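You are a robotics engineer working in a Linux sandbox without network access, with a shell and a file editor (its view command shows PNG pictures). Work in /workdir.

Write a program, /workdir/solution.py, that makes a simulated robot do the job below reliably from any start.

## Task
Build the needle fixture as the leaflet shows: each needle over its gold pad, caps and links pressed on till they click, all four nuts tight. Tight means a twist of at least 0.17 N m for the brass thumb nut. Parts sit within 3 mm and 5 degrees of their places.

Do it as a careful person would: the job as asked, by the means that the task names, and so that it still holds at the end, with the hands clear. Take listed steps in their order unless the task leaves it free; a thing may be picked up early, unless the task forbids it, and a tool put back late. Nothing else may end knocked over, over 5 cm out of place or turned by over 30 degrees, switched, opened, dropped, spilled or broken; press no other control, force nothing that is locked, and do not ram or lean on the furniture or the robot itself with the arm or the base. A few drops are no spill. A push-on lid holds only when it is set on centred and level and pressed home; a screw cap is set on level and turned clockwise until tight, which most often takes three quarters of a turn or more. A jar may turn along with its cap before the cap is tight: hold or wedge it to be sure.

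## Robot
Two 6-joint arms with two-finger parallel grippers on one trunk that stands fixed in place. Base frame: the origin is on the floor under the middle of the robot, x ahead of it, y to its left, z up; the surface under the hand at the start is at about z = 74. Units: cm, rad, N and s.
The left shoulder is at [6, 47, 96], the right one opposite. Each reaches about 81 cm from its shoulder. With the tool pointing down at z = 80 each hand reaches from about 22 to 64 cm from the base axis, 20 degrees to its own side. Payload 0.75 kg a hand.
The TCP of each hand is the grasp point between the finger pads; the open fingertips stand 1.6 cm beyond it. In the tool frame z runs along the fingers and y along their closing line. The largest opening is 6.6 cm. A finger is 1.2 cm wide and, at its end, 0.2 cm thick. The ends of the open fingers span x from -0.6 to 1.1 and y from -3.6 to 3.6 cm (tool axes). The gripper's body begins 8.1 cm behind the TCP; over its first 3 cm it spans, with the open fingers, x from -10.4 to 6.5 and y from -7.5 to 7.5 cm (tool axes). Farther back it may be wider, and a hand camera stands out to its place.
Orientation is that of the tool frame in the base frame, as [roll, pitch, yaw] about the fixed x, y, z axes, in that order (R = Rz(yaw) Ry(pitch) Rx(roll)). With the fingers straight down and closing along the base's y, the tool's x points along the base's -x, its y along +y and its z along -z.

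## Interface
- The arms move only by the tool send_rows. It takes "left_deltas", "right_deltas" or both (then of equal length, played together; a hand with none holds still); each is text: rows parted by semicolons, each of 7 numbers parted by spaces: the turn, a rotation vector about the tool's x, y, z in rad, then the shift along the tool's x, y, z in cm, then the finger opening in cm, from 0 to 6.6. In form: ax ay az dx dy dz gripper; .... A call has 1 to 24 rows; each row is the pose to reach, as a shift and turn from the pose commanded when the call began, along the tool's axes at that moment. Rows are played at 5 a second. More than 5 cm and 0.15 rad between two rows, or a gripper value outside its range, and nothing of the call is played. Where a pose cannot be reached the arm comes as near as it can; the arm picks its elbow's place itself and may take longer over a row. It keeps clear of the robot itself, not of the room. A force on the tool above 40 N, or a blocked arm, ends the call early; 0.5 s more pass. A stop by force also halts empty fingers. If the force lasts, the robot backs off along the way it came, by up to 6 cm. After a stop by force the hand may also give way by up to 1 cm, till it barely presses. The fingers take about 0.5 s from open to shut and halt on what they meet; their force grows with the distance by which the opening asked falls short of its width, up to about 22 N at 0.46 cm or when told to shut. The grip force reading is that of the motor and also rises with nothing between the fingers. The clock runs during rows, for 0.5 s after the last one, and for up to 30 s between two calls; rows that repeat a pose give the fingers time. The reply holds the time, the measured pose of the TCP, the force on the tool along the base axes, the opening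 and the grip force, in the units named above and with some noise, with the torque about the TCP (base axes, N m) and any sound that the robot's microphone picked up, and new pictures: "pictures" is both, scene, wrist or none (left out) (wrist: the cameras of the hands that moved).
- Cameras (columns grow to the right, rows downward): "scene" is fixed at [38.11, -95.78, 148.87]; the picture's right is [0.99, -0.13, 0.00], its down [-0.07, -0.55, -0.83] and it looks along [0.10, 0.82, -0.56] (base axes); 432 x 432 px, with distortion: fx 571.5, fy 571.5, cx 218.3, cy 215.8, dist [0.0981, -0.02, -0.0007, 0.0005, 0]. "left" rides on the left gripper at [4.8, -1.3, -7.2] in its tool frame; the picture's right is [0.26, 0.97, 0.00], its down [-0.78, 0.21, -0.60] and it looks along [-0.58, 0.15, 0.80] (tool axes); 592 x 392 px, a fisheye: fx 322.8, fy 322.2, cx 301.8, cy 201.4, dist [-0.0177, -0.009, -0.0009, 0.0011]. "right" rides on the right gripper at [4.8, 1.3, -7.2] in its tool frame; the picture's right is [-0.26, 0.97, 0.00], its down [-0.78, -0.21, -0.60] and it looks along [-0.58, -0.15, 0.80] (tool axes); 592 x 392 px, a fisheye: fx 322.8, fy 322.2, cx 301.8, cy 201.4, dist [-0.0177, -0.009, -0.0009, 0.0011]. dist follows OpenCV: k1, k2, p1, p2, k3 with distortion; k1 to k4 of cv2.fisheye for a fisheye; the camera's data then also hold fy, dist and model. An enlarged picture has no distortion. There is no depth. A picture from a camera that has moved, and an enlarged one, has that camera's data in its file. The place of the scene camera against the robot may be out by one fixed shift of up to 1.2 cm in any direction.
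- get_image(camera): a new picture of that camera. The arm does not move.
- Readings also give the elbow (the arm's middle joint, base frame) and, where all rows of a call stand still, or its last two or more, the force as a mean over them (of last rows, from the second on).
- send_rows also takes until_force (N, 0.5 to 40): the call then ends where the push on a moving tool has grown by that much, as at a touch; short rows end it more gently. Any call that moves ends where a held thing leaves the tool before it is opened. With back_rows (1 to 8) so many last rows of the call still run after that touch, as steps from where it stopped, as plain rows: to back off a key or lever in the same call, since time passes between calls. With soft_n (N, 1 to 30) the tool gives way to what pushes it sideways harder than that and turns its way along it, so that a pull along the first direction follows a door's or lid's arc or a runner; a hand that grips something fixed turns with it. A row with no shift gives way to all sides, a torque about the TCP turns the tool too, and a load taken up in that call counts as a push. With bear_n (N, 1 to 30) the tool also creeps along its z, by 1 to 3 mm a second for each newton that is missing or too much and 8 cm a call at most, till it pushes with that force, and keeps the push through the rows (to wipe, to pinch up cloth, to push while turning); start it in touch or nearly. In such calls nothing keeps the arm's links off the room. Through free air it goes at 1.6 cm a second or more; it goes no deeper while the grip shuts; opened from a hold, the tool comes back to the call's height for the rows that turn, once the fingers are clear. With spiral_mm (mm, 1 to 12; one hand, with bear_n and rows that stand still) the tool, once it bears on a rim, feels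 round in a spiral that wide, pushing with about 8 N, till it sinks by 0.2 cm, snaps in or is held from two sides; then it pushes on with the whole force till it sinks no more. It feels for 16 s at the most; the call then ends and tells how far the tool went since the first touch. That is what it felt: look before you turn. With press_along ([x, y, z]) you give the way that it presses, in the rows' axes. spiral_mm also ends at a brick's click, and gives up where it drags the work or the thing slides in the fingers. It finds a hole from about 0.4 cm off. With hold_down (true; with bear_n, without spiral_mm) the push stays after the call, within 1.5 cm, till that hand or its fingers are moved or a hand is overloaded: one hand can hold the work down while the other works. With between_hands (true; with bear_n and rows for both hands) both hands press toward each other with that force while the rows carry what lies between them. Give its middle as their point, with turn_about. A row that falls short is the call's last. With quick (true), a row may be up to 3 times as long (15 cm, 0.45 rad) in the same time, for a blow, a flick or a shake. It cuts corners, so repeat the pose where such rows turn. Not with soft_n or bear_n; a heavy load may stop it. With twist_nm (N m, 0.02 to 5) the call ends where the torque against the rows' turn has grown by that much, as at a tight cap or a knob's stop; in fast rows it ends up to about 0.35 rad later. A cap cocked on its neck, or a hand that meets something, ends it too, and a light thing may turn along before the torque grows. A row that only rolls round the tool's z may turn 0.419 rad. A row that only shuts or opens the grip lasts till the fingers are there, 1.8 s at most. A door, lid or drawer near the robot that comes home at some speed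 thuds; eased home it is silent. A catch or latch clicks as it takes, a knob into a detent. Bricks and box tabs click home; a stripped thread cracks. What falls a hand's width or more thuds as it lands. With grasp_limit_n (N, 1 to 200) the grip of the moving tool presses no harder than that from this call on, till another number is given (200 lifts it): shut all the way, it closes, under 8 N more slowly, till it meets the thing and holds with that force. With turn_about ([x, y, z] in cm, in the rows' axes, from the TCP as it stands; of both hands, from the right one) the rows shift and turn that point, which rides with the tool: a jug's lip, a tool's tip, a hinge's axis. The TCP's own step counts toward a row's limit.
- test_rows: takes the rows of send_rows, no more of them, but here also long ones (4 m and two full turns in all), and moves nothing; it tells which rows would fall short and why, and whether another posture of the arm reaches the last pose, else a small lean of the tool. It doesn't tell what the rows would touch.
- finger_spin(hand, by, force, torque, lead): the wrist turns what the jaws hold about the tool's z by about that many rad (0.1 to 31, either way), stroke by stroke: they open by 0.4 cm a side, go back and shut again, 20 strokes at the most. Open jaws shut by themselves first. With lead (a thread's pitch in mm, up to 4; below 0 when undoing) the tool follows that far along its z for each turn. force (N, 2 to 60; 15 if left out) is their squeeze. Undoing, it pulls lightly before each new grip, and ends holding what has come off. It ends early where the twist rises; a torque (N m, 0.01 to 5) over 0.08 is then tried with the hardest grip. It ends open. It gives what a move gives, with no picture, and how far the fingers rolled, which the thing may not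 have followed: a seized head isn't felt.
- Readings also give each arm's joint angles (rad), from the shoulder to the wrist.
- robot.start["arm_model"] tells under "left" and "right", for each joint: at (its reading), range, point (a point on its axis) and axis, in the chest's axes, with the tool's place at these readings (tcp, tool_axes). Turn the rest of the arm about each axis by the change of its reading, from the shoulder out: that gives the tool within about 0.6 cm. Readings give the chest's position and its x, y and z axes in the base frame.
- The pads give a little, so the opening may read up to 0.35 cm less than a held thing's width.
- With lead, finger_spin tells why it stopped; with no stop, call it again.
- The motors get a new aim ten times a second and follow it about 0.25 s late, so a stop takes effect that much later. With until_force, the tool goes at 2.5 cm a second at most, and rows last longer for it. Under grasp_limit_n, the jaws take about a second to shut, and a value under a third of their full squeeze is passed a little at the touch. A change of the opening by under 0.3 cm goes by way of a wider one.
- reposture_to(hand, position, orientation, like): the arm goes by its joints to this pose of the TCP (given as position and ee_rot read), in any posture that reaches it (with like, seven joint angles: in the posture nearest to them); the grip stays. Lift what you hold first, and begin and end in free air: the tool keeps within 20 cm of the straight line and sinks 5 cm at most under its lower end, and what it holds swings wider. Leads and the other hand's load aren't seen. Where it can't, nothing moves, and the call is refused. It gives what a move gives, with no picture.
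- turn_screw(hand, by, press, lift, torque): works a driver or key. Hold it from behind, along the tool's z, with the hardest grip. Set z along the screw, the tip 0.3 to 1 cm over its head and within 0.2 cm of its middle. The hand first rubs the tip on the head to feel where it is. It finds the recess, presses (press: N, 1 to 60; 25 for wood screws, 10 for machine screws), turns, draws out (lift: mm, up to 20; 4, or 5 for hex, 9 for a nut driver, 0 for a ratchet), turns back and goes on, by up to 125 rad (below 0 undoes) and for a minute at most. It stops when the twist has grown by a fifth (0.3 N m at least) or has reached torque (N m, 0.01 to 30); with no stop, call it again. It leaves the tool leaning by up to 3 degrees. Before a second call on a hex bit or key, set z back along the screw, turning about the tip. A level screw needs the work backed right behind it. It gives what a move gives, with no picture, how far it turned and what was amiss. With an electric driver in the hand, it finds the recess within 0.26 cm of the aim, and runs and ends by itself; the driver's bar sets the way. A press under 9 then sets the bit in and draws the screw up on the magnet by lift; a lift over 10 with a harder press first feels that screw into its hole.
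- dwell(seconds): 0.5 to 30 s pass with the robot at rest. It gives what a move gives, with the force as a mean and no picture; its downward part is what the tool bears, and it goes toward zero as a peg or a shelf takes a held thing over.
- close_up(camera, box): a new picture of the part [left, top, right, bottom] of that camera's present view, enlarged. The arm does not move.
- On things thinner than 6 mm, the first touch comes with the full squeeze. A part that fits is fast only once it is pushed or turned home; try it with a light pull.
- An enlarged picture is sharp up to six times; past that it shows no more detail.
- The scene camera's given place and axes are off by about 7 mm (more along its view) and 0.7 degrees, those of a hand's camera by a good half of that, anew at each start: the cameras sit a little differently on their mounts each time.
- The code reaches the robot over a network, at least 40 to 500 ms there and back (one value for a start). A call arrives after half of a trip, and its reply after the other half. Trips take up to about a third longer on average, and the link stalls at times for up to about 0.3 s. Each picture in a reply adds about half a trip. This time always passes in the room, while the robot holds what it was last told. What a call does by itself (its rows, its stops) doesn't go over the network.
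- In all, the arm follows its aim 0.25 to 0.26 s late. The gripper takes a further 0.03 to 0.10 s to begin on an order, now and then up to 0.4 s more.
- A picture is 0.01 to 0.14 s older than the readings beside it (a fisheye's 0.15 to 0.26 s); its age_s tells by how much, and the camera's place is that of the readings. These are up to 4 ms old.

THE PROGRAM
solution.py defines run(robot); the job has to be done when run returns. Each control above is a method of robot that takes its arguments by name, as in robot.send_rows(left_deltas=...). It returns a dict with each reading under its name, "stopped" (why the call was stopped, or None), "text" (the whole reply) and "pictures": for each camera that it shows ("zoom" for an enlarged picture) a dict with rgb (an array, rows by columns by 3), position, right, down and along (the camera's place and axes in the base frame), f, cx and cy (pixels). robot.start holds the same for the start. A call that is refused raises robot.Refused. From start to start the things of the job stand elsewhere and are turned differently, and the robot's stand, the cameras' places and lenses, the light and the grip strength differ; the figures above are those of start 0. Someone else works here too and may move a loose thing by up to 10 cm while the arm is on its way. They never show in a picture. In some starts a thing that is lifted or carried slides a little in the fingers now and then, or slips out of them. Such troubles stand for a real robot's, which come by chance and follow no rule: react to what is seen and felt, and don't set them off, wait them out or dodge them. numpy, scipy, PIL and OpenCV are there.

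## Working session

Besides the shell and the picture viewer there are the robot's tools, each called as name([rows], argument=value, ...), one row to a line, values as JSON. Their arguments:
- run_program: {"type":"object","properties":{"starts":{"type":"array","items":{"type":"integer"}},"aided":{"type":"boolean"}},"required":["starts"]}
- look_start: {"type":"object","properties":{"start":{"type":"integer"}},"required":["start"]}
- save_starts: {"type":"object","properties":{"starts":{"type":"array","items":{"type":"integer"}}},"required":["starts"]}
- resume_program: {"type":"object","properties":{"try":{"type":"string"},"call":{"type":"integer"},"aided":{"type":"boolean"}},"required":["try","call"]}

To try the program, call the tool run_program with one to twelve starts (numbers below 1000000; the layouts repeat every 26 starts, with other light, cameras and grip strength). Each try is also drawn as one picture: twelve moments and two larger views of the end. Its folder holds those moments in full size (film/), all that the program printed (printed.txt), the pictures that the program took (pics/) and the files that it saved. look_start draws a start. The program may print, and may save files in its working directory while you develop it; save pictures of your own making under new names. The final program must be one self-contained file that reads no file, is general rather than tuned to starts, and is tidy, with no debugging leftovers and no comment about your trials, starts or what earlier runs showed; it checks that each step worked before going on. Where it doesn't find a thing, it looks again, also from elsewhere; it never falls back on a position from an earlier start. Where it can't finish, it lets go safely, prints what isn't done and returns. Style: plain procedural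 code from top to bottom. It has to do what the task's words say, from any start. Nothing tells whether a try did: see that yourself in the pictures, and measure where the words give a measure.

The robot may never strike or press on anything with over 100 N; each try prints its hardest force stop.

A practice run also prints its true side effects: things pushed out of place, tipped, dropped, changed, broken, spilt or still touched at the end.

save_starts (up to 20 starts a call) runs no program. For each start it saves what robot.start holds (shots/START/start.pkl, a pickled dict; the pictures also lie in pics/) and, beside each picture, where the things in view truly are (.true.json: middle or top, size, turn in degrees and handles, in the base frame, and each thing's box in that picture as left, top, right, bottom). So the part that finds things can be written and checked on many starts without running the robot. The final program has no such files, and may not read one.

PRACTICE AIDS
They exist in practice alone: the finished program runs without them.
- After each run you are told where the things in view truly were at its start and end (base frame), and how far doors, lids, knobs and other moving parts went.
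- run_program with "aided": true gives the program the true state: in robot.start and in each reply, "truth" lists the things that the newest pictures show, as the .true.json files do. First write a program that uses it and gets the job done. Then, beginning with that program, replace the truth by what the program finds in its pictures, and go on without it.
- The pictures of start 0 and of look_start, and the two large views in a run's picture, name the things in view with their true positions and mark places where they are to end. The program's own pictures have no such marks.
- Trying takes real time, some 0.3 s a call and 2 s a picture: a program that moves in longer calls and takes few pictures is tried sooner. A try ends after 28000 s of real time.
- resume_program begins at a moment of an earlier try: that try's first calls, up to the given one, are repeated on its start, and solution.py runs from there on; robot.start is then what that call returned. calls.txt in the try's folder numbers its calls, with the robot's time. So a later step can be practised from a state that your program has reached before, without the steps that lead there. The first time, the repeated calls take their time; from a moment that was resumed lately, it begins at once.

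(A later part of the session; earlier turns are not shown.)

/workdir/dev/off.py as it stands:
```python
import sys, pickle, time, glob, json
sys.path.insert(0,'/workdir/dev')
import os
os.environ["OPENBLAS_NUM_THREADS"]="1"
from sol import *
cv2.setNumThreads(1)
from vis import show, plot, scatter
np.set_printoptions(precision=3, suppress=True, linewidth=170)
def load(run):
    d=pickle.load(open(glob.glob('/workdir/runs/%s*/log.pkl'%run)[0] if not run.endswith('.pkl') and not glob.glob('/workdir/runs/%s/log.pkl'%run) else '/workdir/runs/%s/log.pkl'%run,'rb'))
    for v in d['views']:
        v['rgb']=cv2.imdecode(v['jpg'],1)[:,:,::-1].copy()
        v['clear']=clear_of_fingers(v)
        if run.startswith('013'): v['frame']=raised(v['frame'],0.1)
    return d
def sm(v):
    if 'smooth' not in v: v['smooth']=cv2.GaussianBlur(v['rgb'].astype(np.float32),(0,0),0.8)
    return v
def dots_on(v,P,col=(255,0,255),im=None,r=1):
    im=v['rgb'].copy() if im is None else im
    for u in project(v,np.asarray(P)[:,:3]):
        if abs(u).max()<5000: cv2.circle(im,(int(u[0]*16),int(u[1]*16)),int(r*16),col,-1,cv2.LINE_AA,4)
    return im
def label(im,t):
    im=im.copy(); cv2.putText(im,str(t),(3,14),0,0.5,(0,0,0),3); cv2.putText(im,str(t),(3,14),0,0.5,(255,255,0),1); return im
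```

```bash
cd /workdir/dev; sed -i 's/^from sol import \*/from sol import *\nfrom builtins import print/' off.py; time python3 b1.py black_arm '024/*' '023/*' '022/*'
```

```text
24/12 ok 0.73 off 0.10 lean 1  14s
24/13 ok 0.86 off 0.13 lean 8  8s
24/15 ok 0.65 off 0.19 lean 0  14s
24/16 ok 0.65 off 0.18 lean 1  14s
24/18 ok 0.71 off 0.08 lean 1  13s
24/19 ok 0.72 off 0.12 lean 1  13s
24/28 ok 0.61 off 0.12 lean 38  14s
24/3 WRONG 0.62 off 3.14 lean 5 (0.55 off 3.1 -> 0.62 off 3.1) 14s
24/32 ok 0.70 off 0.11 lean 2  14s
24/33 ok 0.71 off 0.13 lean 0  14s
24/34 ok 0.73 off 0.14 lean 0  14s
24/43 MISSING (0.38 off 20.9 -> 0.29 off 21.3) 54s
23/15 ok 0.64 off 0.18 lean 1  13s
23/16 ok 0.67 off 0.19 lean 0  14s
23/17 MISSING (0.40 no views, off 21.4) 49s
23/2 ok 0.60 off 0.22 lean 39  14s
23/4 ok 0.72 off 0.17 lean 23  13s
23/7 ok 0.69 off 0.16 lean 1  15s
23/8 ok 0.72 off 0.11 lean 0  14s
23/9 ok 0.73 off 0.17 lean 1  14s
22/10 ok 0.73 off 0.22 lean 1  14s
22/11 ok 0.79 off 0.17 lean 8  9s
22/14 ok 0.75 off 0.13 lean 1  15s
22/17 MISSING (0.46 off 0.1 -> 0.55 off 0.2) 51s
22/2 ok 0.61 off 0.20 lean 38  14s
22/6 ok 0.71 off 0.11 lean 2  14s
22/7 ok 0.70 off 0.15 lean 1  14s
22/8 ok 0.73 off 0.14 lean 1  14s
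real	4m17.413s
user	8m7.513s
sys	0m5.474s
```

```bash
cd /workdir && ls && ls src dev && wc -l src/* && cat src/00_head* src/03_parts* src/04_steps*
```

```text
__pycache__
dev
pics
runs
shots
solution.py
src
start0
dev:
a1.py
a10.py
a11.py
a12.py
a13.py
a14.py
a2.py
a3.py
a4.py
a5.py
a6.py
a7.py
a8.py
a9.py
b1.py
ba1.pkl
ba2.pkl
build.sh
c1.py
common.py
dims.py
dry.py
dry2.py
e1.py
e10.py
e11.py
e12.py
e13.py
e14.py
e2.py
e21.py
e22.py
e23.py
e24.py
e25.py
e26.py
e27.py
e28.py
e29.py
e3.py
e30.py
e31.py
e32.py
e33.py
e34.py
e35.py
e36.py
e37.py
e38.py
e39.py
e4.py
e40.py
e5.py
e6.py
e7.py
e8.py
e9.py
ed.py
g1.py
g2.py
h1.py
h2.py
h3.py
hook.py
k1.py
k2.py
k3.py
k4.py
kin.pkl
lay.py
lib0.py
m1.py
mock.py
n.sh
off.py
p1.py
p2.py
p3.py
s1.py
s2.py
s3.py
s4.py
sol.py
t1.py
t2.py
t3.py
t4.py
t5.py
t6.py
t7.py
t8.py
t9.py
u1.py
u2.py
u3.py
v1.py
v2.py
v3.py
v4.py
v5.py
v6.py
vis.py
w1.py
w10.py
w11.py
w2.py
w3.py
w4.py
w5.py
w6.py
w7.py
w8.py
w9.py
x1.py
x2.py
x_drop.py
x_wide.py
y1.py
y10.py
y2.py
y3.py
y4.py
y5.py
y6.py
y7.py
y8.py
y9.py

src:
00_head.py
03_parts.py
04_steps.py
05_dots.py
10_geom.py
20_arm.py
30_camera.py
40_calibrate.py
45_start.py
50_shapes.py
55_map.py
57_stock.py
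60_plan.py
70_carry.py
75_fit.py
80_drag.py
90_run.py
    62 src/00_head.py
    39 src/03_parts.py
    55 src/04_steps.py
    19 src/05_dots.py
    86 src/10_geom.py
   191 src/20_arm.py
   138 src/30_camera.py
   165 src/40_calibrate.py
   145 src/45_start.py
   350 src/50_shapes.py
    94 src/55_map.py
   172 src/57_stock.py
   232 src/60_plan.py
   187 src/70_carry.py
   257 src/75_fit.py
   142 src/80_drag.py
    94 src/90_run.py
  2428 total
"""Builds the needle fixture.  Lengths are in cm and angles in rad."""
from functools import cache
from itertools import product

import cv2
import numpy as np
from numpy.linalg import inv
from scipy import fft
from scipy.spatial import cKDTree
from scipy.spatial.transform import Rotation

# The arms.
JOINTS = [0, 1, 3, 4, 5, 6]
OPEN = 6.6
TIP_IN_TOOL = (0.3, 0.0, 1.6)
LAG_LOW = np.array([-2.5, -0.66, -13.0, -3.0, -4.0, -2.5]) / 1000
LAG_HIGH = np.array([2.5, -0.1, -3.0, 3.0, 3.0, 2.5]) / 1000
STIFFNESS = 28500
ERROR_SPREAD = np.array([0.015, 0.01, 0.02, 0.05, 0.05, 0.05, 0.7, 0.7, 0.7, 0.006, 0.006, 0.006,
                         0.7, 0.7, 0.4, 0.006, 0.006, 0.003, 0.004, 0.006, 0.006])
ARM_NOISE = np.repeat([0.02, 0.001], 3)
# One finger, from the middle of its tip's inner edge: its outline, and solids that hold it.
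FINGER_OUTLINE = [[0.495, 0.018, 0.018], [-0.495, 0.0, -0.018], [0.486, 0.175, 0.049],
                  [1.123, 1.51, -3.1], [-1.601, 0.307, -3.1]]
FINGER_HULLS = [
    [[0.5, 0, 0], [-0.5, 0, 0], [0.5, 0.18, 0.05], [-0.5, 0.18, 0.05], [1.35, 0.4, -4.2], [1.35, 2.0, -4.2],
     [-2.0, 0.4, -4.2], [-2.0, 2.0, -4.2]],
    [[1.5, 0.4, -4.2], [1.5, 3.0, -4.2], [-2.0, 0.4, -4.2], [-2.0, 3.0, -4.2], [2.0, 0.4, -7.5], [2.0, 3.0, -7.5],
     [-3.0, 0.6, -7.5], [-3.0, 3.0, -7.5]],
]
# Points on the gripper's body, its motor and its camera.
HAND_BODY = [point for xs, half, count, zs in (((-3, 0, 2.5), 7.5, 7, (-9.7,)), ((-3, 2.5), 7.5, 5, (-12.7,)),
                                               ((-7.5, -5.2), 2.0, 3, (-9.7,)), ((-10.4,), 2.0, 3, (-11,)),
                                               ((3.5,), 2.8, 3, (-7.3,)), ((6.5,), 2.8, 3, (-8.5, -11)))
             for point in product(xs, np.linspace(-half, half, count), zs)]

# The pictures: the least slope of an edge, and the merits from which a part is faint, likely, found and sure.
EDGE_SLOPE = 0.6
FAINT = 0.45
LIKELY = 0.52
FOUND = 0.57
SURE = 0.66

# The bench and the base.
TABLE = 74.0
PLATE_TOP = TABLE + 1.1
PLATE_HALF = np.array([7.5, 10.0])
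CARRY = TABLE + 10
OWN_STAND = 24.0
# Distance, angle ahead of the fingers, lean, turn and roll of the views that measure an arm.
CALIBRATION_VIEWS = [(34, 0.55, 0.1, 0.0, 0.0), (28, 0.5, 0.15, -0.6, 0.2), (25, 0.3, 0.5, -0.3, -0.2),
                     (30, 0.15, 0.6, 0.2, 0.1), (26, 0.5, 0.1, 0.5, -0.2), (38, 0.75, -0.1, 0.2, 0.0),
                     (25, 0.6, 0.0, -0.1, 0.0), (30, 0.4, 0.3, 0.4, 0.0), (30, 0.4, 0.3, -0.4, 0.0),
                     (34, 0.3, 0.5, 0.0, 0.0)]
# Places round the base over which the table is searched.
SURVEY = [(8, 0), (-6, 14), (8, 14), (8, 27), (-6, 27), (-20, 27), (-20, 14),
          (-20, 0), (-20, -14), (-20, -27), (-6, -27), (8, -27), (8, -14), (-6, -14)]
# The map of the table: its corner, its size in cells, and the heights at which it tells what is solid.
MAP_LOW = np.array([18.0, -62.0])
MAP_SIZE = (280, 496)
CELL = 0.25
LEVELS = np.arange(1.0, 15.0)

# The parts.  A solid is (x, y, bottom, top, radius) or (x, y, bottom, top, half along x, half along y);
# a mark is an outline on one: (x, y, z, radius) or (x, y, z, half along x, half along y).
# "period" is the turn about z after which a part looks the same; "rests" are (roll, pitch, height) as it may lie.
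QUARTER = np.pi / 2
SHAPES = {
    "nest": {"colour": "blue", "count": 1, "period": np.pi, "rests": [(0, 0, 0)],
             "solids": [(0, 0, 0, 1.24, 4.75, 2.83), (5.6, 0, 0, 1.24, 0.935), (-5.6, 0, 0, 1.24, 0.935)],
             "marks": [(0, 0, 1.24, 4.35, 2.5), (5.6, 0, 1.24, 0.33), (-5.6, 0, 1.24, 0.33)]},
    "board": {"colour": "red", "count": 1, "period": 2 * np.pi, "rests": [(0, 0, 0)],
              "solids": [(0, 0, 0, 0.16, 4.3, 2.39), (0, -0.9, 0.16, 1.64, 1.09, 0.735)],
              "marks": [(x, 1.6, 0.17, 0.295) for x in (-3, -1, 1, 3)]},
    "cap": {"colour": "white", "count": 2, "period": 0, "rests": [(0, 0, 0), (0, 2.04, 0), (0, np.pi, 0)],
            "solids": [(0, 0, 0, 0.25, 1.6), (0, 0, 0.25, 1.68, 0.785)], "marks": []},
    "pillar": {"colour": "steel", "count": 4, "period": 0, "rests": [(0, 0, 0), (0, QUARTER, 0)],
               "solids": [(0, 0, 0.07, 2.33, 0.79), (0, 0, 0, 2.4, 0.72)], "marks": [(0, 0, 2.4, 0.37), (0, 0, 0, 0.37)]},
    "nut": {"colour": "brass", "count": 4, "period": 0, "rests": [(0, 0, 0), (0, QUARTER, 0), (0, np.pi, 0)],
            "solids": [(0, 0, 0.82, 1.85, 1.19), (0, 0, 0, 0.82, 0.82)],
            "marks": [(0, 0, 1.93, 1.07), (0, 0, 1.93, 0.335), (0, 0, 0, 0.335)]},
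}
for COLOUR in ("red", "black"):
    SHAPES[COLOUR + " link"] = {
        "colour": COLOUR, "count": 1, "period": np.pi, "rests": [(0, 0, 0), (QUARTER, 0, 0), (np.pi, 0, 0)], "marks": [],
        "solids": [(0, 0, 1.15, 3.05, 1.45, 0.53), (0.95, 0, 0, 1.13, 0.15), (-0.95, 0, 0, 1.13, 0.15)]}
for COLOUR, LENGTH in (("red", 8.1), ("yellow", 7.02), ("green", 7.02), ("black", 8.1)):
    SHAPES[COLOUR + " arm"] = {
        "colour": COLOUR, "count": 1, "period": 2 * np.pi,
        "rests": [(0, -0.16, 0), (0, 0, 0.9), (QUARTER, 0.07, 0), (0, -0.55, 0)],
        "solids": [(0, 0, 0, 0.89, 0.895), ((LENGTH + 0.85) / 2, 0, 0.02, 0.86, (LENGTH - 0.85) / 2, 0.285),
                   (LENGTH - 0.28, 0, -1.19, 0.02, 0.09)],
        "marks": [(0, 0, 0.89, 0.34), (0, 0, 0, 0.34)]}
# Ranges of log(red / green), log(blue / green) and log(brightness) for each colour.
COLOURS = {
    "red": [(0.4, 3), (-0.15, 0.6), (3, 6)], "yellow": [(-0.05, 0.35), (-2, -0.3), (3.5, 6)],
    "brass": [(-0.05, 0.4), (-2, -0.25), (3.5, 6)], "green": [(-2, -0.35), (-0.8, -0.08), (3, 6)],
    "blue": [(-0.7, -0.18), (0.07, 0.7), (4.4, 6)], "black": [(-0.25, 0.1), (-0.1, 0.3), (0, 4.7)],
    "white": [(-0.15, 0.08), (-0.08, 0.15), (5.0, 6)], "steel": [(-0.25, 0.1), (-0.1, 0.3), (4.0, 6)],
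}
RANDOM = np.random.default_rng(0)

# The base, in its own axes, from the top of its plate.
STUDS = [(5.2, y) for y in (7.2, 2.4, -2.4, -7.2)]
PINS = [(-3, y) for y in (5.6, -5.6)]
SOCKETS = [(-6.2, y) for y in (8.75, 6.85, -6.85, -8.75)]
ARM_YAWS = [np.arctan2(pad - y, -1.4 - x) for (x, y), pad in zip(STUDS, (3, 1, -1, -3))]
BASE = {"solids": [(0, 0, -1.1, 0, *PLATE_HALF)] + [(*at, 0, 4.0, 0.3) for at in STUDS] + [(*at, 0, 2.2, 0.3) for at in PINS]
        + [(*at, 0, 1.15, 0.55) for at in SOCKETS]
        + [(x + 3 * np.cos(yaw), y + 3 * np.sin(yaw), 0, 3.25, 0.75) for (x, y), yaw in zip(STUDS, ARM_YAWS)]}
# The leaflet's steps: a part, its x, y, z and yaw on the base, and how far over that it first touches.
STEPS = ([("nest", (-3, 0, 0, QUARTER), 2.2), ("board", (-3, 0, 1.0, -QUARTER), 0.25)]
         + [("cap", (*at, 1.24, 0), 1.0) for at in PINS]
         + [("red link", (-6.2, 7.8, 0, QUARTER), 1.15), ("black link", (-6.2, -7.8, 0, QUARTER), 1.15)]
         + [("pillar", (*at, 0, 0), 4.0) for at in STUDS]
         + [(colour + " arm", (*at, 2.4, yaw), 1.6)
            for colour, at, yaw in zip(("red", "yellow", "green", "black"), STUDS, ARM_YAWS)]
         + [("nut", (*at, 3.3, 0), 0.7) for at in STUDS])
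WIDE = ("nest", "board")
SNAPS = ("cap", "red link", "black link")
NUT_TWIST = 0.21

# Ways to hold a part: where the pads touch, where the fingertips then are (across and past that), the widths along
# y and z there, the hand's headings, its largest lean, its rolls, and a cost; from 5 on the part can't be fitted so.
# For reach or room, the hand may come at some with a skew (tilt, turn and shift) that the shutting fingers take out.
ROUND = np.arange(36) * np.pi / 18
ALONG = np.array([0, np.pi])
SIDES = np.arange(4) * QUARTER
SQUARE = [(0, 0, 0)]
TURNED = SQUARE + [(0, way * turn, 0) for way in (-1, 1) for turn in (0.25, 0.5, 0.75)]
SKEWED = TURNED + [(turn, 0, 0) for _, turn, _ in TURNED[1:]]
ASIDE = SQUARE + [(way * tilt, 0, way * shift) for way in (-1, 1) for tilt, shift in ((0.28, 0), (0, 1.25), (0, 1.7))]
GRIPS = {
    "nest": [((x, 0, 0.75), (0, 0.45), (5.66, 0), ALONG, 0.8, [0], SQUARE, abs(x) / 4) for x in (0, -2.4, 2.4)],
    "board": [((0, -0.9, 1.1), (0, 0.5), (1.47, 0), ALONG, 0.9, [0], TURNED, 0),
              ((0, -0.9, 1.1), (0, 0.5), (2.18, 0), ALONG + QUARTER, 0.9, [0], SQUARE, 0.5)],
    "cap": [((0, 0, 1.15), (0, 0.45), (1.57, 0), ROUND, 0.9, [0], ASIDE, 0),
            ((0, 0, 0.12), (0, 0.3), (3.2, 0), ROUND, 3.2, [0], SQUARE, 7)],
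    "pillar": [((0, 0, 1.7), (0, 0.6), (1.58, 0), ROUND, 2.5, [0], ASIDE, 0),
               ((0, 0, 1.8), (0, 0.2), (1.58, 0), ROUND, 0.9, [0], SQUARE, 14)],
    "nut": [((0, 0, 1.3), (0.33, 1.0), (2.38, 0), ROUND, 0, [0], SQUARE, 0),
            ((0, 0, 1.35), (0, 0.6), (2.38, 0), ROUND, 3.2, [0], ASIDE, 5),
            ((0, 0, 1.35), (0, 0.25), (2.38, 0), ROUND, 0.9, [0], SQUARE, 14)],
    "link": [((0, 0, 2.4), (0, 0.5), (1.08, 0), ALONG, 0.9, [0], TURNED, 0),
             ((0, 0, 2.2), (0, 0.4), (2.98, 0), ALONG + QUARTER, 3.2, [0], SQUARE, 1)],
    "arm": [((0, 0, 0.55), (0, 0.3), (1.79, 0), np.pi + np.array([0, -0.4, 0.4]), 0.9, [0], SQUARE, 0),
            ((0, 0, 0.55), (0, 0.3), (1.79, 0), [0, -0.4, 0.4], 0.9, [0], SQUARE, 5),
            ((0, 0, 0.44), (0, 0.2), (1.79, 0.89), ALONG, 0.9, SIDES[1:], SQUARE, 5),
            ((0, 0, 0.44), (0, -0.35), (1.79, 0.89), ALONG, 0.5, SIDES[1::2], SQUARE, 13),
            ((2.0, 0, 0.44), (0, 0.25), (0.57, 0.84), ALONG, 0.9, SIDES, SKEWED, 7),
            ((4.5, 0, 0.44), (0, 0.25), (0.57, 0.84), ALONG, 0.9, SIDES, SKEWED, 7)],
    "socket": [((0, 0, 0.7), (0, 0.4), (1.1, 0), ROUND, 0.9, [0], SQUARE, 0)],
}
# How a held part may have moved: its slide along the fingers, the spread of x, y, z, pitch and swivel, and a doubt.
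SLIDES = [(0.0, (0.12, 0.02, 0.0, 0.0, 0.05), 0.0), (0.1, (0.15, 0.02, 0.15, 0.0, 0.05), 0.03),
          (0.5, (0.2, 0.02, 0.2, 0.0, 0.05), 0.03), (0.1, (0.25, 0.02, 0.25, 0.12, 0.15), 0.11)]
```

```bash
cd /workdir && cat src/05_dots.py | cut -c1-200 | head -8; cat src/10_geom.py src/20_arm.py src/30_camera.py
```

```text
# Solder dots printed on the base, in hundredths of a cm from its middle.
DOTS = np.reshape([
    -689, 462, -615, -29, -600, -382, -572, 622, -565, 133, -556, 20, -545, -93, -532, 502, -515,
    -110, -512, 50, -482, -11, -473, -237, -472, -544, -466, 940, -465, -344, -435, 48, -422, -695,
    -416, 62, -406, -455, -390, -572, -378, 778, -357, -866, -342, -4, -336, -800, -333, 382, -329,
    121, -328, -354, -326, -456, -319, -375, -304, -839, -304, -623, -298, 792, -295, -28, -255,
    703, -245, 26, -231, 538, -219, -186, -213, -940, -205, -396, -204, 410, -199, 435, -198, -252,
    -197, -732, -185, 304, -162, -364, -152, -137, -152, -567, -138, 844, -122, -550, -113, 59,


# ---------------------------------------------------------------- geometry

def rot(vector):
    return cv2.Rodrigues(np.asarray(vector, float))[0]


def rot_z(angle):
    return rot([0, 0, angle])


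def rot_vector(R):
    return Rotation.from_matrix(R).as_rotvec()


def frame(p=(0, 0, 0), R=None):
    T = np.eye(4)
    T[:3, 3] = p
    if R is not None:
        T[:3, :3] = R
    return T


def flat_frame(x, y, z, yaw=0.0):
    return frame((x, y, z), rot_z(yaw))


def step_frame(x):
    """The frame that shifts by x[:3] and turns by x[3:6]."""
    return frame(x[:3], rot(x[3:6]))


def frame_step(T):
    return np.r_[T[:3, 3], rot_vector(T[:3, :3])]


def shifted(T, shift):
    return frame(T[:3, 3] + shift, T[:3, :3])


def raised(T, height):
    return shifted(T, np.array([0, 0, height]))


def apply(T, points):
    return np.asarray(points, float) @ T[:3, :3].T + T[:3, 3]


def yaw_of(T):
    return np.arctan2(T[1, 0], T[0, 0])


def lean_of(T):
    return np.arccos(np.clip(T[2, 2], -1, 1))


def wrap(angle):
    return (angle + np.pi) % (2 * np.pi) - np.pi


def squared_up(R):
    u, _, v = np.linalg.svd(np.asarray(R, float))
    return u @ v


def blend(A, B, t):
    turn = rot_vector(A[:3, :3].T @ B[:3, :3])
    return frame(A[:3, 3] + t * (B[:3, 3] - A[:3, 3]), A[:3, :3] @ rot(t * turn))


def hand_frame(tip, yaw=0.0, lean=0.0):
    """Fingertips at tip, pointing down and leaning forward along the heading yaw."""
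    return frame(tip, rot_z(yaw) @ rot([0, -lean, 0]) @ np.diag([-1.0, 1.0, -1.0]))


def solve(residual, x, scale, rounds=4, step=1e-5):
    """Least squares on residual(x) = (misses, priors), trusting misses over scale less; gives x and its information."""
    x = np.array(x, float)
    for _ in range(rounds):
        misses, priors = residual(x)
        r = np.r_[misses, priors]
        weight = np.r_[1 / np.sqrt(1 + (misses / scale) ** 2), np.ones(len(priors))]
        J = np.array([(np.concatenate(residual(x + step * e)) - r) * weight / step for e in np.eye(len(x))]).T
        x = x - np.linalg.lstsq(J, r * weight, rcond=None)[0]
    return x, J.T @ J


# ---------------------------------------------------------------- arm model

def new_arm(robot, side):
    start = robot.start
    model = start["arm_model"][side]
    chest = np.array(start["chest position"], float)
    axes = np.array(model["axis"], float)[JOINTS]
    tool = frame(np.array(model["tcp"]) + chest, squared_up(np.transpose(model["tool_axes"])))
    picture = start["pictures"][side]
    arm = {
        "side": side, "sign": 1 if side == "left" else -1,
        "zero": np.array(model["at"])[JOINTS], "range": np.array(model["range"])[JOINTS],
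        "points": np.array(model["point"])[JOINTS] + chest,
        "axes": axes / np.linalg.norm(axes, axis=1, keepdims=True),
        "tool": tool, "aim": tool, "q": np.array(model["at"])[JOINTS], "grip": OPEN,
        "lens": {key: picture[key] for key in ("f", "fy", "cx", "cy", "dist", "model")},
        "size": picture["rgb"].shape[1::-1],
        "mounts": [inv(tool) @ picture_frame(picture)],
        "errors": np.zeros(len(ERROR_SPREAD)), "sights": [],
        "width": OPEN, "held": None, "adrift": True, "clicked": False,
    }
    arm["mount"] = arm["mounts"][0]
    arm["tip"] = inv(arm["mount"]) @ frame(TIP_IN_TOOL)
    return arm


def picture_frame(picture):
    axes = np.transpose([picture["right"], picture["down"], picture["along"]])
    return frame(picture["position"], squared_up(axes))


def forward(arm, q):
    """The tool's frame as the motors read it, and its Jacobian."""
    R, t = np.eye(3), np.zeros(3)
    axes, points = np.empty((6, 3)), np.empty((6, 3))
    for j, turn in enumerate(q - arm["zero"]):
        axis, point = arm["axes"][j], arm["points"][j]
        axes[j], points[j] = R @ axis, R @ point + t
        Q = rot(axis * turn)
        t, R = t + R @ (point - Q @ point), R @ Q
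    T = frame(t, R) @ arm["tool"]
    return T, np.r_[np.cross(axes, T[:3, 3] - points).T, axes.T]


def true_camera(arm, q, errors=None):
    """The camera's true frame: joint offsets, sag, the camera's mount and the arm's foot."""
    e = arm["errors"] if errors is None else errors
    T, J = forward(arm, q + e[:6])
    sag = J @ (np.r_[0, e[17:21], 0] * J[2] / 30)
    T = frame(T[:3, 3] + sag[:3], rot(sag[3:]) @ T[:3, :3])
    lean = rot([e[15], e[16], 0])
    shoulder = arm["points"][1]
    return frame(shoulder - lean @ shoulder + e[12:15], lean) @ T @ step_frame(e[6:12]) @ arm["mount"]


def true_tip(arm, q=None):
    """The frame midway between the fingertips, with the tool's axes."""
    return true_camera(arm, arm["q"] if q is None else q) @ arm["tip"]


def rough_joints(arm, tips):
    """Joint readings, elbow up, for any number of fingertip frames, from the lengths of the links."""
    e = arm["errors"]
    tools = tips @ inv(step_frame(e[6:12]) @ arm["mount"] @ arm["tip"])
    shoulder, elbow, wrist = arm["points"][[1, 2, 4]]
    upper, fore, hand = np.linalg.norm([elbow - shoulder, wrist - elbow, arm["tool"][:3, 3] - wrist], axis=1)
    x, y, z = np.moveaxis(tools[..., :3, 3] - tools[..., :3, 2] * hand - shoulder - e[12:15], -1, 0)
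    span = np.sqrt(x * x + y * y + z * z)
    bend = np.arccos(np.clip((span ** 2 - upper ** 2 - fore ** 2) / (2 * upper * fore), -1, 1))
    tilt = np.arccos(z / span) - np.arctan2(fore * np.sin(bend), upper + fore * np.cos(bend))
    offset = np.arccos((elbow - shoulder)[2] / upper) - arm["zero"][1]
    heading = np.arctan2(y, x)
    side = np.stack([-np.sin(heading), np.cos(heading), 0 * x], axis=-1)
    sine = np.sin(tilt + bend)
    along = np.stack([sine * np.cos(heading), sine * np.sin(heading), np.cos(tilt + bend)], axis=-1)
    along, side, up = [(v[..., None] * tools[..., :3, :3]).sum(axis=-2) for v in (along, side, np.cross(along, side))]
    return np.stack([heading * arm["axes"][0, 2], tilt - offset, bend + offset,
                     arm["sign"] * np.arctan2(-side[..., 2], -up[..., 2]), np.arccos(np.clip(along[..., 2], -1, 1)),
                     arm["sign"] * np.arctan2(-along[..., 1], -along[..., 0])], axis=-1) - e[:6]


def read_joints(arm, T, q):
    """Joint angles near q at which the motors read the tool frame T."""
    for _ in range(3):
        T0, J = forward(arm, q)
        q = q + np.linalg.solve(J, np.r_[T[:3, 3] - T0[:3, 3], rot_vector(T[:3, :3] @ T0[:3, :3].T)])
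    return q


def joints_for(arm, tip, near=None):
    """Joint readings that truly put the fingertips at the frame tip, or None."""
    q = rough_joints(arm, tip) if near is None else near
    for _ in range(12 if margin_of(arm, q) > -0.3 else 0):
        T = true_tip(arm, q)
        tool, J = forward(arm, q)
        turn = rot_vector(tip[:3, :3] @ T[:3, :3].T)
        shift = tip[:3, 3] - T[:3, 3] - np.cross(turn, T[:3, 3] - tool[:3, 3])
        change = np.linalg.lstsq(J, np.r_[shift, turn], rcond=None)[0]
        q = q + change * min(1.0, 0.3 / (np.abs(change).max() + 1e-9))
        if np.abs(change).max() < 1e-4:
            return q
    return None


def margin_of(arm, q):
    """How far the joints are from their stops and from a straight elbow or wrist, in rad."""
    if q is None:
        return -1.0
    low = np.maximum(arm["range"][:, 0] + 0.08, [-9, -9, 0.55, -1.9, 0.3, -9])
    high = np.minimum(arm["range"][:, 1] - [0, 0.01, 0, 0, 0.05, 0.08], [9, 9, 9, 1.9, 9, 9])
    return np.minimum(q - low, high - q).min(axis=-1)


# ---------------------------------------------------------------- moving

def take_reply(arm, reply):
    side = arm["side"]
    tool = frame(reply[side + "_position"], Rotation.from_euler("xyz", reply[side + "_ee_rot"]).as_matrix())
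    q = np.array(reply[side + "_joint angles"])[JOINTS]
    T, J = forward(arm, q)
    miss = np.r_[tool[:3, 3] - T[:3, 3], rot_vector(tool[:3, :3] @ T[:3, :3].T), np.zeros(6)]
    weight = np.repeat([100, 1500, 1000, 1000], 3)
    arm["q"] = q + np.linalg.lstsq(np.r_[J, np.eye(6)] * weight[:, None], miss * weight, rcond=None)[0]
    arm["width"] = reply[side + "_grip_width"]
    arm["clicked"] |= "snap" in reply["text"] or "click" in reply["text"]
    arm["reply"] = reply  #D
    if reply["stopped"]:
        arm.update(aim=forward(arm, lead(arm, arm["q"], 0))[0], adrift=True)


def lead(arm, q, way):
    """The command that makes the joints pass q against friction; way runs from -1 to 1 for each."""
    lag = (LAG_LOW + LAG_HIGH) / 2 + way * (LAG_HIGH - LAG_LOW) / 2
    lag[1] *= abs(forward(arm, q)[1][2, 1])
    return q + lag


def send(robot, arm, steps, grips, **options):
    """Sends rows of a shift and a turn each; gives the reason if the call stopped early."""
    rows = [np.r_[step[3:].round(3), step[:3].round(2), round(float(grip), 2)] for step, grip in zip(steps, grips)]
    text = ";".join(" ".join("%.3f" % value for value in row) for row in rows)
    reply = robot.send_rows(**{arm["side"] + "_deltas": text}, pictures="none", **options)
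    arm["aim"] = arm["aim"] @ frame(rows[-1][3:6], rot(rows[-1][:3]))
    arm["grip"] = rows[-1][6]
    take_reply(arm, reply)
    return reply["stopped"]


def play(robot, arm, commands, grip=None):
    """Sends joint commands, with more rows before the first if that is far off."""
    poses = [forward(arm, q)[0] for q in commands]
    gap = frame_step(inv(arm["aim"]) @ poses[0])
    count = int(max(np.linalg.norm(gap[:3]) / 4.5, np.linalg.norm(gap[3:]) / 0.14)) + 1
    poses = [blend(arm["aim"], poses[0], i / count) for i in range(1, count)] + poses
    for first in range(0, len(poses), 24):
        steps = [frame_step(inv(arm["aim"]) @ pose) for pose in poses[first:first + 24]]
        stopped = send(robot, arm, steps, [arm["grip"] if grip is None else grip] * len(steps))
        if stopped:
            raise RuntimeError(stopped)


def take_command(robot, arm, q):
    """Commands a pose outright, so that the rows that follow start from a known one."""
    T = forward(arm, lead(arm, q, 0))[0]
    angles = Rotation.from_matrix(T[:3, :3]).as_euler("xyz")
    reply = robot.reposture_to(hand=arm["side"], position=T[:3, 3].tolist(), orientation=angles.tolist(),
                               like=np.insert(q, 2, 0).tolist())
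    arm.update(aim=T, adrift=False)
    take_reply(arm, reply)


def commands_along(arm, path, stride, swing=0.13):
    """Rows through the joint path, no longer than stride (cm) and swing (rad)."""
    out = []
    for a, b in zip(path, path[1:]):
        frames = [forward(arm, a + (b - a) * t)[0] for t in np.linspace(0, 1, 5)]
        steps = np.array([frame_step(inv(A) @ B) for A, B in zip(frames, frames[1:])])
        shift, turn = np.linalg.norm(steps[:, :3], axis=1).max(), np.linalg.norm(steps[:, 3:], axis=1).max()
        count = int(np.ceil(max(4 * shift / stride, 4 * turn / swing, 1e-6)))
        way = np.clip((b - a) / 0.002, -1, 1)
        out += [lead(arm, a + (b - a) * (i + 1) / count, way) for i in range(count)]
    return out


def follow(robot, arm, path, stride=4.0, grip=None):
    """Moves from where the arm is through the joint path, and eases off at its end."""
    commands = commands_along(arm, [arm["q"]] + list(path), stride)
    eased = (commands[-1] + lead(arm, path[-1], 0)) / 2
    play(robot, arm, commands + [commands[-1], eased], grip)


# ---------------------------------------------------------------- pictures

def project(view, points):
    """Pixels of points given in the frame in which view["frame"] is the camera."""
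    T = view["frame"]
    X = (np.atleast_2d(points) - T[:3, 3]) @ T[:3, :3]
    if view.get("model") == "fisheye":
        radius = np.hypot(X[:, 0], X[:, 1]) + 1e-9
        angle = np.arctan2(radius, X[:, 2])
        bent = np.polyval(np.r_[view["dist"][::-1], 1], np.minimum(angle, 1.3) ** 2) * angle
        plane = X[:, :2] * (bent / radius)[:, None]
    else:
        plane = X[:, :2] / np.maximum(X[:, 2:], 1e-3)
    return plane * [view["f"], view.get("fy", view["f"])] + [view["cx"], view["cy"]]


def seen_from(view, T):
    return dict(view, frame=T)


def inside(view, pixels, border=4):
    height, width = view["rgb"].shape[:2]
    return (pixels.min(axis=-1) > border) & (pixels[..., 0] < width - border) & (pixels[..., 1] < height - border)


def sample(image, pixels):
    pixels = np.clip(pixels, -1e4, 1e4).astype(np.float32)
    return cv2.remap(image, pixels[..., 0], pixels[..., 1], cv2.INTER_LINEAR, borderMode=cv2.BORDER_REPLICATE)


def look(robot, arm, points=None, least=50):
    """A picture from the hand's camera, enlarged to hold the given points."""
    if points is None:
        picture = robot.get_image(camera=arm["side"])["pictures"][arm["side"]]
    else:
        pixels = project(dict(arm["lens"], frame=true_camera(arm, arm["q"])), points)
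        size = np.array(arm["size"])
        pixels = np.clip(pixels, 0, size)
        half = np.clip(np.ptp(pixels, axis=0).max() / 2, least, size.min() / 2 - 1)
        middle = np.clip((pixels.min(axis=0) + pixels.max(axis=0)) / 2, half, size - half)
        box = np.r_[middle - half, middle + half].round().astype(int).tolist()
        picture = robot.close_up(camera=arm["side"], box=box)["pictures"]["zoom"]
    read = picture_frame(picture)
    if len(arm["mounts"]) < 8:
        arm["mounts"].append(inv(forward(arm, arm["q"])[0]) @ read)
        arm["mount"] = frame(np.median([T[:3, 3] for T in arm["mounts"]], axis=0),
                             squared_up(sum(T[:3, :3] for T in arm["mounts"])))
    arm["q"] = read_joints(arm, read @ inv(arm["mount"]), arm["q"])
    return new_view(picture, arm, true_camera(arm, arm["q"]))


def new_view(picture, arm, camera):
    view = {key: picture[key] for key in ("rgb", "f", "fy", "cx", "cy", "dist", "model") if key in picture}
    view.update(read=picture_frame(picture), q=arm["q"], frame=camera, tip=arm["tip"], width=arm["width"])
    view["clear"] = clear_of_fingers(view)
    return view


def finger_points(points, side, width):
    return np.array(points) * [1, side, 1] + [0, side * width / 2, 0]


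def clear_of_fingers(view):
    """For each pixel, the angle to the nearest finger or border of the picture."""
    mask = np.zeros(view["rgb"].shape[:2], np.uint8)
    own = seen_from(view, inv(view["tip"]))
    for side in (-1, 1):
        for hull in FINGER_HULLS:
            corners = finger_points(hull, side, view["width"])
            cloud = corners[:, None] + np.linspace(0, 1, 6)[:, None, None, None] * (corners - corners[:, None])
            pixels = np.clip(project(own, cloud.reshape(-1, 3)), -4000, 4000)
            cv2.fillConvexPoly(mask, cv2.convexHull(pixels.astype(np.int32)), 1)
    mask[[0, -1]] = mask[:, [0, -1]] = 1
    return cv2.distanceTransform(1 - mask, cv2.DIST_L2, 3) / view["f"]


def shown(view, pixels, margin=0.012):
    return sample(view["clear"], pixels if pixels.ndim == 3 else pixels[None]).reshape(pixels.shape[:-1]) > margin


def softened(view, blur):
    return cv2.GaussianBlur(view["rgb"].astype(np.float32), (0, 0), blur)


def cut_out(view, centre, radius, scale):
    """The view turned to centre and cut to radius around it, at scale pixels a cm."""
    eye = view["frame"][:3, 3]
    distance = np.linalg.norm(centre - eye)
    along = (centre - eye) / distance
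    down = np.cross(along, view["frame"][:3, 0])
    down /= np.linalg.norm(down)
    half = int(radius * scale)
    cut = {"frame": frame(eye, np.c_[np.cross(down, along), down, along]), "f": scale * distance, "cx": half, "cy": half}
    v, u = np.mgrid[-half:half + 1, -half:half + 1] / scale
    pixels = project(view, apply(cut["frame"], np.c_[u.ravel(), v.ravel(), np.full(u.size, distance)]))
    pixels = pixels.reshape(u.shape + (2,))
    shrink = np.linalg.norm(pixels[half, half + 1] - pixels[half, half])
    cut["rgb"] = sample(softened(view, 0.3 + 0.4 * shrink), pixels)
    cut["clear"] = sample(view["clear"], pixels)
    cut["clear"][[0, -1]] = cut["clear"][:, [0, -1]] = 0
    return dict(cut, smooth=softened(cut, 0.7), least=view.get("least", 0.8))


def from_above(view, low, high, z, scale):
    """The picture laid on the level plane at z; rows run along x and columns along y."""
    x, y = np.meshgrid(np.arange(low[0], high[0], 1 / scale), np.arange(low[1], high[1], 1 / scale), indexing="ij")
    pixels = project(view, np.c_[x.ravel(), y.ravel(), np.full(x.size, z)]).reshape(x.shape + (2,))
    return sample(view["rgb"], pixels), pixels


def line(a, b, spacing=0.15, trim=0.06):
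    """Points along an edge, each with its direction."""
    a, b = np.array(a, float), np.array(b, float)
    length = np.linalg.norm(b - a)
    t = np.linspace(trim / length, 1 - trim / length, max(2, int(length / spacing)))[:, None]
    return np.c_[a + (b - a) * t, np.tile((b - a) / length, (len(t), 1))]


def find_edges(view, edges, reach):
    """For each model point, the best edge in the picture within reach pixels across it."""
    pixels = project(view, edges[:, :3])
    along = project(view, edges[:, :3] + 0.01 * edges[:, 3:]) - pixels
    along /= np.linalg.norm(along, axis=1, keepdims=True) + 1e-12
    across = np.c_[-along[:, 1], along[:, 0]]
    offsets = np.arange(-reach - 2, reach + 2.1, 0.5)
    spots = pixels[:, None] + offsets[:, None] * across[:, None]
    profile = sum(sample(view["smooth"], spots + k * along[:, None]) for k in (-1.5, 0, 1.5)) / 3
    slope = np.linalg.norm(profile[:, 4:] - profile[:, :-4], axis=2) / np.sqrt(40 + profile[:, 2:-2].mean(axis=2))
    offsets, middle = offsets[3:-3], slope[:, 1:-1]
    peak = (middle >= slope[:, 2:]) & (middle > slope[:, :-2])
    best = (np.sqrt(middle) * peak * np.exp(-0.5 * (offsets / reach) ** 2)).argmax(axis=1)
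    rows = np.arange(len(best))
    before, top, after = slope[rows, best], slope[rows, best + 1], slope[rows, best + 2]
    offset = offsets[best] + 0.25 * (after - before) / (2 * top - before - after + 1e-6) * peak[rows, best]
    found = peak[rows, best] & (top > EDGE_SLOPE) & inside(view, pixels)
    return pixels + offset[:, None] * across, across, found
```

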